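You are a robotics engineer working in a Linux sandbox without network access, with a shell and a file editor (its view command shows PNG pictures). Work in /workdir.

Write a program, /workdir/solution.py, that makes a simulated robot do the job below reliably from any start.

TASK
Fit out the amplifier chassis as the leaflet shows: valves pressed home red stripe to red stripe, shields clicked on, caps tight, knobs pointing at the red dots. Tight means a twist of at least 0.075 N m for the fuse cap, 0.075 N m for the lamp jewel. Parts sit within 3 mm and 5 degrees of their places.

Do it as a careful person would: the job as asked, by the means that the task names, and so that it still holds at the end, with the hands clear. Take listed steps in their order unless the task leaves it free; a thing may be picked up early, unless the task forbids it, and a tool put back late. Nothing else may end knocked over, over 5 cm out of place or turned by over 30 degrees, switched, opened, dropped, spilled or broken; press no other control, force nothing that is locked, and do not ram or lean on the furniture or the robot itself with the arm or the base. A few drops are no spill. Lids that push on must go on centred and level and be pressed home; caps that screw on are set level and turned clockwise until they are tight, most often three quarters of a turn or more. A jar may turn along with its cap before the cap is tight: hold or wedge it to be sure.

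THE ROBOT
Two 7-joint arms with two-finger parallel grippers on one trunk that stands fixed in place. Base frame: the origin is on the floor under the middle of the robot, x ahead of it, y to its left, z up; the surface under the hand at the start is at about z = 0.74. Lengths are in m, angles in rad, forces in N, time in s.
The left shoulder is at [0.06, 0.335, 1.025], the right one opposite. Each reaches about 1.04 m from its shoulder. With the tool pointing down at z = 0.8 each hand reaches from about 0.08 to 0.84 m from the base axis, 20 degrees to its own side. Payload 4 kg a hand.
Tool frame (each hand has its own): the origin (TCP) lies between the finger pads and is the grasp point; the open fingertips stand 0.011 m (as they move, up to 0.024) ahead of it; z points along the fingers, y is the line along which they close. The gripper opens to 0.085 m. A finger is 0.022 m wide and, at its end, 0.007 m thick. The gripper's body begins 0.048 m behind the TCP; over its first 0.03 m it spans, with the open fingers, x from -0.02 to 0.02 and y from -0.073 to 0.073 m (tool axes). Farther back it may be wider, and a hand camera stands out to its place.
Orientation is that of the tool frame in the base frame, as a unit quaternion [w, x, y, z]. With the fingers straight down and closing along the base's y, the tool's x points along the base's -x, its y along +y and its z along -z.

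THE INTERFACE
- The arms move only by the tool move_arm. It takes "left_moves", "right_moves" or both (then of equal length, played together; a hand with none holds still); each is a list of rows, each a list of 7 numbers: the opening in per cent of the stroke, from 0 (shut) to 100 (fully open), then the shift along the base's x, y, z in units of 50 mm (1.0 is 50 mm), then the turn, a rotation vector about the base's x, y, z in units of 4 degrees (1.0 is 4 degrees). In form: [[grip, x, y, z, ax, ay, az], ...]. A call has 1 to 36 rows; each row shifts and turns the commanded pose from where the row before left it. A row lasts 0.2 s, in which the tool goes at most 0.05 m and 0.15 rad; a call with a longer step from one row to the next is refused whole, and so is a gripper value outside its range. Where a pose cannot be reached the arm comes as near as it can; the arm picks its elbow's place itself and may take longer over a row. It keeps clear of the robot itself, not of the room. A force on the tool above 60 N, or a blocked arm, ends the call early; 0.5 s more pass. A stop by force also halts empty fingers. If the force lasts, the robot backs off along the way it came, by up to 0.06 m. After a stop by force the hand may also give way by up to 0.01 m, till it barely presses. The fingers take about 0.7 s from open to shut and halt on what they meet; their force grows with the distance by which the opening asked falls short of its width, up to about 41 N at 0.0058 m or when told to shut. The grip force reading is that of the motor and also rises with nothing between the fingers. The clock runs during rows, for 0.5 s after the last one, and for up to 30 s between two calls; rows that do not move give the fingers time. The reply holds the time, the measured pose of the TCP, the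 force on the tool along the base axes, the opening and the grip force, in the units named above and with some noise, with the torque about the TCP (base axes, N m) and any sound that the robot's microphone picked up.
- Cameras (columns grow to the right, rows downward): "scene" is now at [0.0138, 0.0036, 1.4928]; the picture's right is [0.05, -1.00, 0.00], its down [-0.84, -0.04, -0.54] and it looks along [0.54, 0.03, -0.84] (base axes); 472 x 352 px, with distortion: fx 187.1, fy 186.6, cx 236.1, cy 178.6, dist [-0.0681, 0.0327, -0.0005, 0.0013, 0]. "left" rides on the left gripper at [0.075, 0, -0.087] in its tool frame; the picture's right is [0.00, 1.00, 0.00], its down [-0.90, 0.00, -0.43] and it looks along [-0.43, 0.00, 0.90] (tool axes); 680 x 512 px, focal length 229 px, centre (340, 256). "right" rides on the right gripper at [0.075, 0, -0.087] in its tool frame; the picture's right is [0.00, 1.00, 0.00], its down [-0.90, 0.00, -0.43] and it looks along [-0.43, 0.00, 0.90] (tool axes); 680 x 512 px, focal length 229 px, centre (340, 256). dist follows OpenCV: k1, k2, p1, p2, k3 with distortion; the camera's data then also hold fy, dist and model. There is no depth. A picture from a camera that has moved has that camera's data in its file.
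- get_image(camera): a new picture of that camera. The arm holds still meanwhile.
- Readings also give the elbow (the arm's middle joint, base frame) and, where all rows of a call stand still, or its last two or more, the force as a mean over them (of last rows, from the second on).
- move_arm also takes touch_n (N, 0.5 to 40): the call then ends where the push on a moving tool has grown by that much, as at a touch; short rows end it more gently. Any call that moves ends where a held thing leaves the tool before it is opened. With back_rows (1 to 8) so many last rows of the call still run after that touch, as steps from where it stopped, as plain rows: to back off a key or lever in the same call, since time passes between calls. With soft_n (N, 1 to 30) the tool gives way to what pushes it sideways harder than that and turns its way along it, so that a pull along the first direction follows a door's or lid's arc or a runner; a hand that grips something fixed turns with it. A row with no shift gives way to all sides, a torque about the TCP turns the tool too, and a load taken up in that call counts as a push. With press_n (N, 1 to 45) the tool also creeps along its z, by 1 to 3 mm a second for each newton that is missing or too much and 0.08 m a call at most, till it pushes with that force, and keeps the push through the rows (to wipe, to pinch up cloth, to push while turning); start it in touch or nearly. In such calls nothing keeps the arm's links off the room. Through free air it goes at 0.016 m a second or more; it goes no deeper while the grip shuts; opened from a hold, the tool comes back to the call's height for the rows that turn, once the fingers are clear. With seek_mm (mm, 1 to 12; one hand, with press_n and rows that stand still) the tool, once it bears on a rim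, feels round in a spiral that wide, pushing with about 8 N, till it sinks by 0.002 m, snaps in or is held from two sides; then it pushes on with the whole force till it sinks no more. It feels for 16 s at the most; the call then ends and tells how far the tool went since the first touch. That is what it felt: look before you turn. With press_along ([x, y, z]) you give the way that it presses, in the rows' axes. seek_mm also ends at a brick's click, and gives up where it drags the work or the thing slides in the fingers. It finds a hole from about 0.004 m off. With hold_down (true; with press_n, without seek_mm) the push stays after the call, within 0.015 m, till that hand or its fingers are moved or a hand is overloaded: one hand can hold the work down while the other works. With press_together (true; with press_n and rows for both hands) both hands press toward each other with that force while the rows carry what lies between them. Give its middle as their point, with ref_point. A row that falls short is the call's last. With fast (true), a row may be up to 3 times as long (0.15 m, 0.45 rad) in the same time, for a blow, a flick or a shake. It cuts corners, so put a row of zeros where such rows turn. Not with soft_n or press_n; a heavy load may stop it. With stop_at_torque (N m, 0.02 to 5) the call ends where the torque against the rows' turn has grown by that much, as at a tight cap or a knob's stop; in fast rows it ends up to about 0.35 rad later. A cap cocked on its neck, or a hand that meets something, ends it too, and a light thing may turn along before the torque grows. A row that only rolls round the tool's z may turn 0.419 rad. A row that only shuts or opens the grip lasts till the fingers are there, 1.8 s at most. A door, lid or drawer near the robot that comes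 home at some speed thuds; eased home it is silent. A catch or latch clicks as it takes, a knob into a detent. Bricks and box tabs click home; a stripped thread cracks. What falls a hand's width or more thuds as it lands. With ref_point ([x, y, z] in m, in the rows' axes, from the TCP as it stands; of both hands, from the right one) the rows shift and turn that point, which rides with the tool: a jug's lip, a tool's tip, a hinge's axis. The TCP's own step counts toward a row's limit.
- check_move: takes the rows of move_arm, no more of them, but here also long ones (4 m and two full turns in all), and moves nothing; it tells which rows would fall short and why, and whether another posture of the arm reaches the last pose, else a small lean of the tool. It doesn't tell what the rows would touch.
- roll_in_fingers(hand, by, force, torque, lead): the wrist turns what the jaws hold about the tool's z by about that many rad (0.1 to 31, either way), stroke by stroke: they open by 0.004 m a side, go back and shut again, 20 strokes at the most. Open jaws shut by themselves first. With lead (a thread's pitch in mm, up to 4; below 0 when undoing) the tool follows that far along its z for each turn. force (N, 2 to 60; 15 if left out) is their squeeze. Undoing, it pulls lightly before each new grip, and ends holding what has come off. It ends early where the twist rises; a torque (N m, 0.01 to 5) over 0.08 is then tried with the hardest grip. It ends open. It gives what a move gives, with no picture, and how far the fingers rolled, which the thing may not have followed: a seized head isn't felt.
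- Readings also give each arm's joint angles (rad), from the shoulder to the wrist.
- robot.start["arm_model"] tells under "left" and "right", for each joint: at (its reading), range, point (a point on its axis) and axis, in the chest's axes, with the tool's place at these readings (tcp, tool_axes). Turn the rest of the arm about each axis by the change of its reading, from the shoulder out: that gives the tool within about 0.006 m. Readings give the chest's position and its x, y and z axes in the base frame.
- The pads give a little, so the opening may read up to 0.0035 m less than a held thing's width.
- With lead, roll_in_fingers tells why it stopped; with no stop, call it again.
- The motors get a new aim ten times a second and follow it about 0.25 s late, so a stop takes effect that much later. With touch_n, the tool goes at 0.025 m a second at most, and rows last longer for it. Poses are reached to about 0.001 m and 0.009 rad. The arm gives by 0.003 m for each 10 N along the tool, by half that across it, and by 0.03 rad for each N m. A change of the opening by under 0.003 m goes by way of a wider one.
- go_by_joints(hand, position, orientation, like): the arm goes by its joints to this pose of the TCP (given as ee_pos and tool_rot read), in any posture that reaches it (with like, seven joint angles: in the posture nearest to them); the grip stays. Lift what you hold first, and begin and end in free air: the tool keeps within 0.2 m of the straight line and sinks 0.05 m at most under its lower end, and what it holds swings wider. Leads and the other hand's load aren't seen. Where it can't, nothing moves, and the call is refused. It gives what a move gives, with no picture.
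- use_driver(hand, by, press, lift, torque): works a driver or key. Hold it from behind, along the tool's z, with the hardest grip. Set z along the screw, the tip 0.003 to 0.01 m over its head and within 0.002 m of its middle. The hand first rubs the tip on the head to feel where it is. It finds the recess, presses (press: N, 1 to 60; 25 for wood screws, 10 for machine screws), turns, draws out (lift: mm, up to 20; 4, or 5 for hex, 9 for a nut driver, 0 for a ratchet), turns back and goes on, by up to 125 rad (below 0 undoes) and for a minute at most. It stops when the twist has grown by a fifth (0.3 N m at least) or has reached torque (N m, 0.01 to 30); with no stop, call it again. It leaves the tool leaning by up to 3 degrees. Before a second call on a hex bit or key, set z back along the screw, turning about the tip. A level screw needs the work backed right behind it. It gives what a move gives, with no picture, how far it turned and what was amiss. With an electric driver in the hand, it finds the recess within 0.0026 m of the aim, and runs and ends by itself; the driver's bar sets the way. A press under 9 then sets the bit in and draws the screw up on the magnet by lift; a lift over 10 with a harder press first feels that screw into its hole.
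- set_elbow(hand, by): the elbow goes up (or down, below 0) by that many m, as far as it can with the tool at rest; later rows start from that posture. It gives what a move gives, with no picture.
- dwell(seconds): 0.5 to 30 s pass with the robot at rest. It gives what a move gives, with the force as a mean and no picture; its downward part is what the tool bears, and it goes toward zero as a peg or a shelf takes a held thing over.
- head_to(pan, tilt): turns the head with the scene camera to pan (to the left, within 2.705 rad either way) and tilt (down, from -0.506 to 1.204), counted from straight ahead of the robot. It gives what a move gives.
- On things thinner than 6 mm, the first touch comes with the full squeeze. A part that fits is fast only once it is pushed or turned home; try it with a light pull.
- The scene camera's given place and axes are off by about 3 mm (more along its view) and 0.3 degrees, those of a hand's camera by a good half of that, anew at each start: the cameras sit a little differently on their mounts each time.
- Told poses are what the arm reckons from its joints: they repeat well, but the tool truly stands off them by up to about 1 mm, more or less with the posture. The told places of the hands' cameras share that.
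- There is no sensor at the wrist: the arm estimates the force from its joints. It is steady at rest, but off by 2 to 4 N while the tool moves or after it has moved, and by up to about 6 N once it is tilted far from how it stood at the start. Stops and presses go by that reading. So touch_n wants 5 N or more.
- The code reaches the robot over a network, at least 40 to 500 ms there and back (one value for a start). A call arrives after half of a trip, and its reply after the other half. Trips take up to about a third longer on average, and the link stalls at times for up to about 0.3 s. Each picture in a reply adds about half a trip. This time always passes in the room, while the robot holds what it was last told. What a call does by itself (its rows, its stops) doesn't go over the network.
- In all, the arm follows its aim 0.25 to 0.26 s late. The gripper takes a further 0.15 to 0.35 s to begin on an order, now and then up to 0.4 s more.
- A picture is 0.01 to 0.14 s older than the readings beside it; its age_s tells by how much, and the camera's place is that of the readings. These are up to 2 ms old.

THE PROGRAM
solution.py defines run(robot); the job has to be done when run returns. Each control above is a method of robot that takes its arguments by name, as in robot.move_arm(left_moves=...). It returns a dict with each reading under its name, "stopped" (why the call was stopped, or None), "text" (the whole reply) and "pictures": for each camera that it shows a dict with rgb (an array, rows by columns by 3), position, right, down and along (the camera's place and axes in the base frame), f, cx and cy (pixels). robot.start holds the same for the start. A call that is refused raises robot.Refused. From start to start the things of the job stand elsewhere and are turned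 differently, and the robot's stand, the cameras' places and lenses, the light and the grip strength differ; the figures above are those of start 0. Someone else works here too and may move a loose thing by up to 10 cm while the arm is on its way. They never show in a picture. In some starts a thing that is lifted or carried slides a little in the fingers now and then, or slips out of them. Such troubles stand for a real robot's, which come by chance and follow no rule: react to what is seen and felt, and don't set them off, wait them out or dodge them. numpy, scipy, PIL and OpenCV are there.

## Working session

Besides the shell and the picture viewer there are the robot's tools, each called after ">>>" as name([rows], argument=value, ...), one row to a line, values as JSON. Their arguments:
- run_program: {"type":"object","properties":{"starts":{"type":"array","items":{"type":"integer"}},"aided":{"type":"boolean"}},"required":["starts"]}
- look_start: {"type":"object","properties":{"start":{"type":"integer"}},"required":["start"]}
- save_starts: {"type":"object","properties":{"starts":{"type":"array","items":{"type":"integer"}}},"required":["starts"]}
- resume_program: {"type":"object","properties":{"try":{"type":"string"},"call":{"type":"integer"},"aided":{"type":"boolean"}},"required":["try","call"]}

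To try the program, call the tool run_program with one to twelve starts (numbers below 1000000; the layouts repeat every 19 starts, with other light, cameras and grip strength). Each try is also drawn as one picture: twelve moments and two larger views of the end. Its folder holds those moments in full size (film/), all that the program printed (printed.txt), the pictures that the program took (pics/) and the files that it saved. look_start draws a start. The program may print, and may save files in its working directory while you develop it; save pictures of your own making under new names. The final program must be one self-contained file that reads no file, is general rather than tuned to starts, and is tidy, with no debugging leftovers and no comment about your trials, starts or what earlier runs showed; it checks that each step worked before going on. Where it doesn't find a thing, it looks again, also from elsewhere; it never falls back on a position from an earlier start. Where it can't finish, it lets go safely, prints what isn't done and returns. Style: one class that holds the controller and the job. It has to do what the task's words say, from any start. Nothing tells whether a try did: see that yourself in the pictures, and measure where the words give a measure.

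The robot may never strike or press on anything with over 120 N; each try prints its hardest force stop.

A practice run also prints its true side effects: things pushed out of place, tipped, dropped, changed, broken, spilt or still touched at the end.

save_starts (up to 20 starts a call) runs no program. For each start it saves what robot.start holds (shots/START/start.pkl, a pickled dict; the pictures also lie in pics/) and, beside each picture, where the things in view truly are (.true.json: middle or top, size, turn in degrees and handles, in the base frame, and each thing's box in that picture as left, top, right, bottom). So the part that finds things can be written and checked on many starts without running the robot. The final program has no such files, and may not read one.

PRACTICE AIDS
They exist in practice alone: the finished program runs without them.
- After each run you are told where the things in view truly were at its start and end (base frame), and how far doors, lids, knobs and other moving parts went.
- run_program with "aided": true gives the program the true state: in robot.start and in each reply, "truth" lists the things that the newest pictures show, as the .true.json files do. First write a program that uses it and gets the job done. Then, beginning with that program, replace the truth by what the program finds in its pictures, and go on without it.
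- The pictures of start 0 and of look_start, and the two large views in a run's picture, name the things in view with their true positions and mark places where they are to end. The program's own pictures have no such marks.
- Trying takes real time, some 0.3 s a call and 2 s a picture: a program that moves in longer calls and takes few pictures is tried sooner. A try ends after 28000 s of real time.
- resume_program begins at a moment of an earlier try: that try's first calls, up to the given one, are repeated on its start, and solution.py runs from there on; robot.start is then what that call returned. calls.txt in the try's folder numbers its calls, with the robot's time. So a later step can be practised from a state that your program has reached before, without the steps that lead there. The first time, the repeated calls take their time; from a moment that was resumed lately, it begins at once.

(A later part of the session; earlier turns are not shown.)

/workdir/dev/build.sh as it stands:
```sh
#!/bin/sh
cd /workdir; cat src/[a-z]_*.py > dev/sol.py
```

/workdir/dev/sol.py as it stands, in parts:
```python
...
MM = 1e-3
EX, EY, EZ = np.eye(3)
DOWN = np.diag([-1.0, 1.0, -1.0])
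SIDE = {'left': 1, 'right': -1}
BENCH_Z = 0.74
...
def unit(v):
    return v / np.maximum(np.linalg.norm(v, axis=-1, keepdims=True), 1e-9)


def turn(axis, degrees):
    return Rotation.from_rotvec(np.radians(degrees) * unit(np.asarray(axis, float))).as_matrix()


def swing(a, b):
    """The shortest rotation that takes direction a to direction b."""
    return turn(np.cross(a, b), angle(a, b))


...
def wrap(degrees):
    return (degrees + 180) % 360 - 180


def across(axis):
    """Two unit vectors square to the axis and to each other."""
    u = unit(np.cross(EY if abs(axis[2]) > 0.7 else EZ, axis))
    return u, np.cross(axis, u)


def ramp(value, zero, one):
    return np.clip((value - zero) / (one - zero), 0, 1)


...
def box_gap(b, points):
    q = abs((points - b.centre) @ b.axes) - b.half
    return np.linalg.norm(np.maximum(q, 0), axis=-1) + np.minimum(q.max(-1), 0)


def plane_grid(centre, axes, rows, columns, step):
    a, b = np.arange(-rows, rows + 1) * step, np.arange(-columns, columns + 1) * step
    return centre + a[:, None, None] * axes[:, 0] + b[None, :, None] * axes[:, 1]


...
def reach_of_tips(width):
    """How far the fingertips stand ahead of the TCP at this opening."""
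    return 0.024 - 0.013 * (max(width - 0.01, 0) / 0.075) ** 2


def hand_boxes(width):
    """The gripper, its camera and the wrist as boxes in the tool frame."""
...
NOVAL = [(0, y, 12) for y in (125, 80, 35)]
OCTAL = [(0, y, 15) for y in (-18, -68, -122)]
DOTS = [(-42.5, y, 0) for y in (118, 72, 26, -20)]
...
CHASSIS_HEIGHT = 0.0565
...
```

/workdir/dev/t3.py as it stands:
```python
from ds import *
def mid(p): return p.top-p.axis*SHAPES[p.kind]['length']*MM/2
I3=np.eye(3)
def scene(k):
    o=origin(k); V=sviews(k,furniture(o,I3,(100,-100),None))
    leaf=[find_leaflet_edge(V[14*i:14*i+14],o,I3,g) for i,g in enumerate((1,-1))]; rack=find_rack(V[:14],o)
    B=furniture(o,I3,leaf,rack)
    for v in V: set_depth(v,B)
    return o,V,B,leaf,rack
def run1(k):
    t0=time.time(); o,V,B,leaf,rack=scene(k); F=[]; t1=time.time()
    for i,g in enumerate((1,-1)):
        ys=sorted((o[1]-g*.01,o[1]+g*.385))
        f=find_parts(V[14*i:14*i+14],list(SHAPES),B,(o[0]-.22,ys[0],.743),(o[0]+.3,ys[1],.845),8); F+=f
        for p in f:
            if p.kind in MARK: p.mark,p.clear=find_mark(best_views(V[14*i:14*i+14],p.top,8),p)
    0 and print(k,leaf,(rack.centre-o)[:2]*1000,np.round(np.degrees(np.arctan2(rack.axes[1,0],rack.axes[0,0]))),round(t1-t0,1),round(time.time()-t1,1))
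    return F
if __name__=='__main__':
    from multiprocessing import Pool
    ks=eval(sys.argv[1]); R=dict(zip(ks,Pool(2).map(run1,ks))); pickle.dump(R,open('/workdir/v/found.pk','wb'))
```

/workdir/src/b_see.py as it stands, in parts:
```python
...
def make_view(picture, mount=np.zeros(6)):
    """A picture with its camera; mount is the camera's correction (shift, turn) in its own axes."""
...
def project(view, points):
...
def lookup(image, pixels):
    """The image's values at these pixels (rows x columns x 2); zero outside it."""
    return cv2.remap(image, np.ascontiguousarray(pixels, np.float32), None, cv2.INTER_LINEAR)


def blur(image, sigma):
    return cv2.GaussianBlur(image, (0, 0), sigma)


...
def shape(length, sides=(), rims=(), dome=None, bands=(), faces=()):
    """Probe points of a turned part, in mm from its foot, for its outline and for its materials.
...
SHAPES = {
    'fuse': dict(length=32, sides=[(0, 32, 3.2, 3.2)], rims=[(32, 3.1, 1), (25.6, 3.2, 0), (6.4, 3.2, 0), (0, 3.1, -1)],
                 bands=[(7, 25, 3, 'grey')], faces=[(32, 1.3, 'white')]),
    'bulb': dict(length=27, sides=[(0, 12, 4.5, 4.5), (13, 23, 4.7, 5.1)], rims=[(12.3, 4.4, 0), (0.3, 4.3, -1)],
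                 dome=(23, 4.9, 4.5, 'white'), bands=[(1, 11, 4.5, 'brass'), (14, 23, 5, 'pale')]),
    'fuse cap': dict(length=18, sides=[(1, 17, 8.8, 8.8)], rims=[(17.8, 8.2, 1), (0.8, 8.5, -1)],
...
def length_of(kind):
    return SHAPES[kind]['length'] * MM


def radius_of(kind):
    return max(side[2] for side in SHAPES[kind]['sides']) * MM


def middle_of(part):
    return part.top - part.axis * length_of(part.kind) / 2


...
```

```bash
cd /workdir
cat >> src/c_room.py <<'E'

LANDMARKS = [(kind, np.array(p) * MM) for kind, places in (('noval', NOVAL), ('octal', OCTAL), ('dot', DOTS)) for p in places]


def spot_chassis(view):
    """The score, origin and yaw of the row of white sockets that fits a wide view best."""
    step, centre = 0.002, np.array([0.58, 0, BENCH_Z + CHASSIS_HEIGHT + 0.012])
    picture = lookup(view.rgb, project(view, plane_grid(centre, np.eye(3), 200, 280, step))).mean(2, dtype=np.float32)
    cells, best = plane_grid(np.zeros(3), np.eye(3), 40, 90, step), (0, None, None)
    for yaw in np.arange(-30, 30.1, 1.5):
        x, y, _ = np.moveaxis(cells @ turn(EZ, yaw) / MM, -1, 0)
        discs = sum(ramp(np.hypot(x, y - p[1]), r + 1, r - 1) for row, r in ((NOVAL, 12.3), (OCTAL, 16)) for p in row)
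        score, cell = best_match(picture, discs, (abs(x + 5) < 30) & (abs(y) < 150))
        if score > best[0]:
            best = score, centre + np.array([*cell * step, -0.012]), yaw
    return best


def best_match(picture, pattern, mask):
    """How well the pattern fits the picture at best, and how many cells off the picture's middle that is."""
    fit = cv2.matchTemplate(np.float32(picture), np.float32(pattern), cv2.TM_CCOEFF_NORMED, mask=np.float32(mask))
    fit[~(abs(fit) <= 1)] = 0
    i, j = np.unravel_index(fit.argmax(), fit.shape)
    if not (0 < i < fit.shape[0] - 1 and 0 < j < fit.shape[1] - 1):
        return 0, np.zeros(2)
    before, after = np.array([fit[i - 1, j], fit[i, j - 1]]), np.array([fit[i + 1, j], fit[i, j + 1]])
    return fit[i, j], (i, j) + (before - after) / 2 / (before + after - 2 * fit[i, j] - 1e-9) - (np.array(fit.shape) - 1) / 2


def find_landmark(view, kind, point, axes, search):
    """The score and place of an empty socket or a red dot near the point."""
    step, size = 0.25, 20 if kind == 'dot' else 60
    cells = size + int(search / MM / step)
    picture = lookup(view.rgb, project(view, plane_grid(point, axes, cells, cells, step * MM))).astype(np.float32)
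    x, y, _ = np.moveaxis(plane_grid(np.zeros(3), np.eye(3), size, size, step), -1, 0)

    def disc(cx, cy, radius):
        return ramp(np.hypot(x - cx, y - cy), radius + step / 2, radius - step / 2)

    def bar(x0, x1, half):
        return ramp(np.maximum(abs(y) - half, np.maximum(x0 - x, x - x1)), step / 2, -step / 2)

    if kind == 'dot':
        picture, pattern, radius = (picture[..., 0] - picture[..., 1]) / (picture.mean(2) + 10), disc(0, 0, 1.8), 4.5
    else:
        if kind == 'noval':
            holes = [disc(5.95 * np.cos(a), 5.95 * np.sin(a), 0.9) for a in np.radians(np.arange(-144, 145, 36))]
            holes, radius = holes + [bar(-10.8, -4.7, 0.9)], 10.5
        else:
            holes = [disc(8.73 * np.cos(a), 8.73 * np.sin(a), 1.5) for a in np.radians(np.arange(22.5, 360, 45))]
            holes, radius = holes + [disc(0, 0, 4), bar(-5.8, -3.8, 1.2), bar(-16, -10.6, 0.9)], 14
        picture, pattern = picture[..., 1], -np.minimum(sum(holes), 1)
    pixel = np.linalg.norm(point - view.pos) / view.f[0] / MM
    score, cell = best_match(picture, blur(np.float32(pattern), 0.7 * pixel / step), np.hypot(x, y) < radius)
    return score, point + axes[:, :2] @ cell * step * MM


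def sight_landmarks(view, origin, axes, search):
    """The landmarks that the view shows well, as (place on the chassis, place seen)."""
    sightings = []
    for kind, place in LANDMARKS:
        point = origin + axes @ place
        if np.linalg.norm(project(view, point) - view.c * [1, 0.7]) < view.f[0]:
            score, seen = find_landmark(view, kind, point, axes, search)
            if score > 0.75:
                sightings.append((place, seen))
    return sightings


def calibrate(pictures, origin, yaw):
    """The camera's mount and the chassis' origin and yaw that agree with all pictures; None if they show too little."""
    axes = turn(EZ, yaw)
    first = sight_landmarks(make_view(pictures[0]), origin, axes, 0.014)
    if len(first) < 3:
        return None
    origin = origin + np.median([seen - origin - axes @ place for place, seen in first], axis=0)
    sightings = [(p, np.array(sight_landmarks(make_view(p), origin, axes, 0.007))) for p in pictures]
    sightings = [(p, s[:, 0], project(make_view(p), s[:, 1])) for p, s in sightings if len(s) >= 3]
    if len(sightings) < 4:
        return None

    def errors(x):
        rot = turn(EZ, yaw + np.degrees(x[9]))
        misses = [project(make_view(p, x[:6]), origin + x[6:9] + places @ rot.T) - pixels for p, places, pixels in sightings]
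        return np.concatenate([m.ravel() for m in misses] + [x[:3] * 100, x[3:6] * 67])

    x = least_squares(errors, np.zeros(10), loss='soft_l1', f_scale=0.3, x_scale=1e-3).x
    return x[:6], origin + x[6:9], yaw + np.degrees(x[9])

E
cat > src/d_plan.py <<'E'

# ---------------------------------------------------------------- reach and clearance

UPPER_ARM, FOREARM, WRIST = 0.421, 0.314, 0.3095
FULL_WIDTH = 0.085
PLENTY = 0.03


def stance(pos, axes):
    """A pose as six numbers: place, lean from the vertical (a level rotation vector) and yaw, both in degrees."""
    lean = swing(-EZ, axes[:, 2])
    level = lean.T @ axes @ DOWN
    return np.array([*pos, *Rotation.from_matrix(lean).as_rotvec(degrees=True)[:2],
                     np.degrees(np.arctan2(level[1, 0], level[0, 0]))])


def poses_of(stances):
    s = np.atleast_2d(stances)
    lean = Rotation.from_rotvec(np.column_stack([s[:, 3:5], 0 * s[:, 0]]), degrees=True)
    return s[:, :3], (lean * Rotation.from_rotvec(s[:, 5:] * EZ, degrees=True)).as_matrix() @ DOWN


def between(a, b, step, degrees):
    """Stances from a (left out) to b, no farther apart than this."""
    n = max(np.linalg.norm(b[:3] - a[:3]) / step, (np.linalg.norm(b[3:5] - a[3:5]) + abs(b[5] - a[5])) / degrees, 1)
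    return np.linspace(a, b, int(np.ceil(n)) + 1)[1:]


def posture(hand, pos, axes):
    """The arm with its elbow up: forearm points, the wrist's roll, and how near (m) it is to a limit of reach."""
    shoulder = np.array([0.06, SIDE[hand] * 0.335, 1.025])
    wrist = pos - WRIST * axes[:, :, 2]
    span = np.linalg.norm(wrist - shoulder, axis=1, keepdims=True)
    along = (wrist - shoulder) / span
    out = (UPPER_ARM ** 2 - FOREARM ** 2 + span ** 2) / (2 * span)
    elbow = shoulder + out * along + np.sqrt(np.maximum(UPPER_ARM ** 2 - out ** 2, 0)) * unit(EZ - along * along[:, 2:])
    x, y, z = np.einsum('pi,pij->jp', unit(wrist - elbow), axes)
    roll, bend = np.degrees(np.arctan2(y, x)), np.degrees(np.arccos(np.clip(z, -1, 1)))
    slack = np.min([0.73 - span[:, 0], span[:, 0] - 0.25, (116 - bend) * 0.003, (bend - 12) * 0.003,
                    (170 - abs(roll)) * 0.002], axis=0)
    return np.stack([wrist, (wrist + elbow) / 2, elbow], 1), roll, slack


def fill(boxes):
    """Balls (x, y, z, radius, whether part of a finger) that fill the boxes."""
    rows = []
    for b in boxes:
        radius = b.half.min()
        spans = [np.linspace(radius - h, h - radius, int(np.ceil((h - radius) / radius * 1.2)) + 1) for h in b.half]
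        rows += [(*(b.centre + b.axes @ p), radius, b.name == 'finger') for p in product(*spans)]
    return np.array(rows, np.float32)


def hand_balls(width, held=None):
    rows = fill(hand_boxes(width))
    if held is None:
        return rows
    radius = radius_of(held.kind)
    depths = np.linspace(radius, length_of(held.kind) - radius / 2, 6)
    return np.vstack([rows, np.float32([(*(held.top - d * held.axis), radius, 0) for d in depths])])


def gap_to(thing, points):
    """The distance of the points from a box or a part."""
    if hasattr(thing, 'half'):
        return box_gap(thing, points)
    d = points - middle_of(thing)
    along = d @ thing.axis
    q = np.stack([abs(along) - length_of(thing.kind) / 2,
                  np.sqrt(np.maximum((d * d).sum(-1) - along ** 2, 0)) - radius_of(thing.kind)], -1)
    return np.linalg.norm(np.maximum(q, 0), axis=-1) + np.minimum(q.max(-1), 0)


def bounds(thing):
    if hasattr(thing, 'half'):
        centre, half = thing.centre, abs(thing.axes) @ thing.half
    else:
        centre, half = middle_of(thing), abs(thing.axis) * length_of(thing.kind) / 2 + radius_of(thing.kind)
    return np.float32(centre - half), np.float32(centre + half)


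def clearance(hand, spheres, pos, axes, things):
    """For each pose the least gap, up to PLENTY, that hand and forearm leave. Fingers may come low over a surface."""
    centres = np.float32(pos[:, None] + spheres[:, :3] @ axes.transpose(0, 2, 1))
    centres[..., 2] += 0.003 * spheres[:, 4]
    centres = np.concatenate([centres, np.float32(posture(hand, pos, axes)[0])], 1)
    radii = np.append(spheres[:, 3], [0.055] * 3)
    gaps = np.minimum(centres[..., 2] - BENCH_Z - radii, PLENTY)
    low, high = centres.min(0) - radii[:, None] - PLENTY, centres.max(0) + radii[:, None] + PLENTY
    for thing in things:
        a, b = bounds(thing)
        near = np.flatnonzero(((low < b) & (high > a)).all(1))
        if len(near):
            gaps[:, near] = np.minimum(gaps[:, near], gap_to(thing, centres[:, near]) - radii[near])
    return gaps.min(1)


def tightness(gap):
    """The cost of leaving no more than this gap."""
    return np.where(gap < 0.001, np.inf, (np.maximum(0.009 - gap, 0) / 0.004) ** 2 + 8 * (PLENTY - gap))


def strain(slack):
    """The cost of coming this near to a limit of reach."""
    return np.where(slack < 0, np.inf, ramp(slack, 0.035, 0) ** 2)


def plan_route(hand, spheres, start, goal, things, lane):
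    """Stances from start to goal that keep clear of things: straight, over them, or by the lane at x = lane."""
    ways = []
    for yaw in start[5] + wrap(goal[5] - start[5]) + np.array([0, 360, -360]):
        end = np.append(goal[:5], yaw)
        ways.append(np.array([start, end]))
        for z, via in product(np.arange(min(start[2], end[2]), 1.08, 0.02), ([], [start], [end], [start, end])):
            xy = np.array([start[:2]] + [(lane, v[1]) for v in via] + [end[:2]])
            share = np.cumsum(np.r_[0, np.linalg.norm(np.diff(xy, axis=0), axis=1) + 1e-3])[:, None]
            level = np.column_stack([xy, np.full(len(xy), z), start[3:] + share / share[-1] * (end - start)[3:]])
            ways.append(np.array([start, *level, end]))

    def effort(way):
        steps = np.diff(way, axis=0)
        return np.linalg.norm(steps[:, :3], axis=1).sum() + 0.02 * len(way) + abs(steps[:, 5]).sum() / 600

    best = np.inf, None
    for way in sorted(ways, key=effort):
        if effort(way) > best[0]:
            break
        pos, axes = poses_of(np.vstack([way[:1]] + [between(a, b, 0.012, 8) for a, b in zip(way, way[1:])]))
        _, roll, slack = posture(hand, pos, axes)
        if abs(np.diff(roll[1:])).max(initial=0) > 90 or slack.min() < min(slack[0], slack[-1], 0) - 0.004:
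            continue
        gap = clearance(hand, spheres, pos, axes, things)
        ends = np.minimum(gap[0] + 0.3 * np.linalg.norm(pos - pos[0], axis=1), gap[-1] + 0.3 * np.linalg.norm(pos - pos[-1], axis=1))
        cost = effort(way) + 20 * np.maximum(np.minimum(ends, 0.016) - gap, 0).sum()
        if gap.min() > min(gap[0] - 0.002, gap[-1] - 0.002, 0.004) and cost < best[0]:
            best = cost, way
    return best[1]


def plan_views(hand, targets, anchors, leans, heights, start, things, count):
    """Stances, clear of things, from which the hand's camera sees the targets from near and from different sides."""
    camera, looking = np.array([0.075, 0, -0.087]), turn(EY, -25.5)
    offsets = list(product((-0.1, 0.35, 0.7), (-0.7, -0.35, 0, 0.35, 0.7))) if len(anchors) == 1 else [(0.1, 0)]
    turns = np.array([(0, 0, 0, *lean, start[5] + yaw) for lean in leans for yaw in range(-180, 180, 45)])
    shifts = np.array([h * np.array([u, v, -1]) - camera for h in heights for u, v in offsets])
    stances = np.array([(*(anchor + axes @ shift), *s[3:])
                        for anchor in anchors for s, axes in zip(turns, poses_of(turns)[1]) for shift in shifts])
    stances = stances[posture(hand, *poses_of(stances))[2] > 0.005]
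    if not len(stances):
        return []
    spheres = hand_balls(FULL_WIDTH)
    stances = np.vstack([s[clearance(hand, spheres, *poses_of(s), things) > 0.014]
                         for s in np.array_split(stances, len(stances) // 300 + 1)])
    if not len(stances):
        return []
    pos, axes = poses_of(stances)
    rays = targets - (pos + axes @ camera)[:, None]
    x, y, z = np.moveaxis(rays @ axes @ looking, -1, 0)
    down, side, distance = -x / np.maximum(z, 1e-3), abs(y) / np.maximum(z, 1e-3), np.linalg.norm(rays, axis=-1)
    seen = (down > -0.95) & (side < 1.2) & ((down < 0.05) | (side < 0.25) & (down < 0.4)) & (distance < 0.4)
    for thing in things:
        if (gap_to(thing, targets) < 0.15).any():
            for back in (0.015, 0.03, 0.05, 0.08, 0.12):
                seen &= gap_to(thing, targets - back * unit(rays)) > 0
    ray = unit(rays)
    gain = (seen * (0.15 / distance) ** 2)[..., None, None] * (np.eye(3) - ray[..., None] * ray[..., None, :])
    known, roll = np.tile(0.05 * np.eye(3), (len(targets), 1, 1)), posture(hand, pos, axes)[1]
    chosen, at, at_roll = [], start, posture(hand, *poses_of(start))[1][0]
    for _ in range(count):
        travel = np.linalg.norm(stances[:, :3] - at[:3], axis=1) / 0.2 + abs(roll - at_roll) / 40
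        travel += np.linalg.norm(stances[:, 3:5] - at[3:5], axis=1) / 20
        worth = np.log(np.linalg.det(known + gain)).mean(1) - (0.1 if len(anchors) == 1 else 0.015) * travel
        k = np.where(np.linalg.norm(stances[:, :3] - at[:3], axis=1) > 0.02 * bool(chosen), worth, -99).argmax()
        chosen.append(stances[k])
        known, at, at_roll = known + gain[k], stances[k], roll[k]
    return chosen


# ---------------------------------------------------------------- grips

# In mm under the top: where the fingertips go in a grip from the top (best, least), and the stretch that can be gripped.
GRIP = {'fuse': (9, 7, 0, 32), 'bulb': (11, 9, 3, 27), 'fuse cap': (13, 10, 0, 18), 'jewel': (18, 16, 4, 22),
        'knob': (13, 10, 0, 17), 'shield': (24, 14, 0, 67), 'small valve': (24, 20, 12, 49),
        'power valve': (28, 22, 12, 68), 'rectifier': (30, 22, 10, 82)}


def grips(kind):
    """Ways to hold a part: slant of the fingers to its axis, its top and axis in the tool frame, and a cost."""
    best, least, first, last = GRIP[kind]
    tip, ways = reach_of_tips(2 * radius_of(kind)), []
    for depth, cost in ((best, 0), (least, 0.6)):
        ways.append(Record(kind=kind, slant=0, top=EZ * (tip - depth * MM), axis=-EZ, cost=cost, free=0))
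    for slant, flip, depth, deep in product((20, 45, 65, 90, 115, 135), (1, -1), np.linspace(first + 3, last, 7), (1.6, 3.2, 5.5, 9)):
        sin, cos = np.sin(np.radians(slant)), np.cos(np.radians(slant))
        upper = depth - min(11 / sin, deep / max(-cos, 1e-3))
        lower = depth + min(11 / sin, deep / max(cos, 1e-3))
        covered = min(lower, last) - max(upper, first)
        if covered > 7:
            axis = np.array([flip * sin, 0, -cos])
            middle = (min(lower, last) + max(upper, first)) / 2
            cost = ramp(covered, 16, 7) + ramp(deep + 6 * abs(cos), 9, 0) + abs(middle - SHAPES[kind]['length'] / 2) / 60
            way = Record(kind=kind, slant=slant, top=EZ * (tip - deep * MM) + depth * MM * axis, axis=axis, cost=cost,
                         free=upper - 13 * abs(cos) / sin)
            body = fill([b for b in hand_boxes(2 * radius_of(kind)) if b.name not in ('finger', 'link')])
            if (gap_to(way, body[:, :3]) - body[:, 3]).min() > 0.002:
                ways.append(way)
    return ways


def tool_poses(held, top, axis, rolls):
    """The poses of the tool that put a held part's top and axis here; at roll 0 the fingers close level."""
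    frame = np.stack([np.cross(EY, held.axis), EY, held.axis], 1)
    level = across(axis)[0] if abs(axis[2]) > 0.995 else unit(np.cross(EZ, axis))
    axes = Rotation.from_rotvec(np.outer(np.radians(rolls), axis)).as_matrix() @ np.stack([np.cross(level, axis), level, axis], 1) @ frame.T
    return top - axes @ held.top, axes


def fingertips_z(pos, axes, width):
    """The height of the fingers' lowest corner."""
    tips = np.array([(x, y * (width / 2 + 0.008), reach_of_tips(width)) for x in (-0.011, 0.011) for y in (-1, 1)])
    return pos[:, 2] + (axes[:, 2] @ tips.T).min(1)

E
dev/build.sh; python3 -c "
import sys; sys.path.insert(0,'dev')
from sol import *
import time
for k in GRIP: t=time.time(); print(k,len(grips(k)),round(time.time()-t,2))
print(len(hand_balls(.03)),len(hand_balls(.085)))"
```

```text
fuse 324 0.15
bulb 322 0.15
fuse cap 320 0.15
jewel 320 0.15
knob 316 0.15
shield 320 0.15
small valve 324 0.16
power valve 314 0.15
rectifier 306 0.15
191 183
```

```bash
cd /workdir; ls; ls src dev runs; wc -l src/*; cat dev/build.sh
```

```text
dev
pics
runs
shots
solution.py
src
start0
v
dev:
C.pk
C0.pk
T.pk
__pycache__
ba.py
base.py
build.sh
chas.py
col.py
data.py
ds.py
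e1.py
e10.py
e2.py
e3.py
e4.py
e5.py
e6.py
e7.py
e8.py
e9.py
geo.py
mos.py
mos2.py
prof.py
sheet.py
sol.py
t1.py
t2.py
t2b.py
t3.py
t3b.py
t4.py
t5.py
t6.py
truth.py
vw.py

runs:
002_start5
003_start0
004_start0
005_start0
005_start1
005_start2
005_start3
006_start10
006_start11
006_start4
006_start5
006_start6
006_start7
006_start8
006_start9
007_start0
008_start0
009_start0
010_start12
010_start13
010_start14
010_start15
010_start16
010_start17
010_start18
011_start0
012_start0
013_start19
013_start20
013_start21
013_start22
013_start23
013_start24
013_start25
013_start26
013_start27
013_start28
013_start29
013_start30
014_start0
014_start19

src:
a_head.py
b_see.py
c_room.py
d_plan.py
   99 src/a_head.py
  465 src/b_see.py
  162 src/c_room.py
  222 src/d_plan.py
  948 total
#!/bin/sh
cd /workdir; cat src/[a-z]_*.py > dev/sol.py
```

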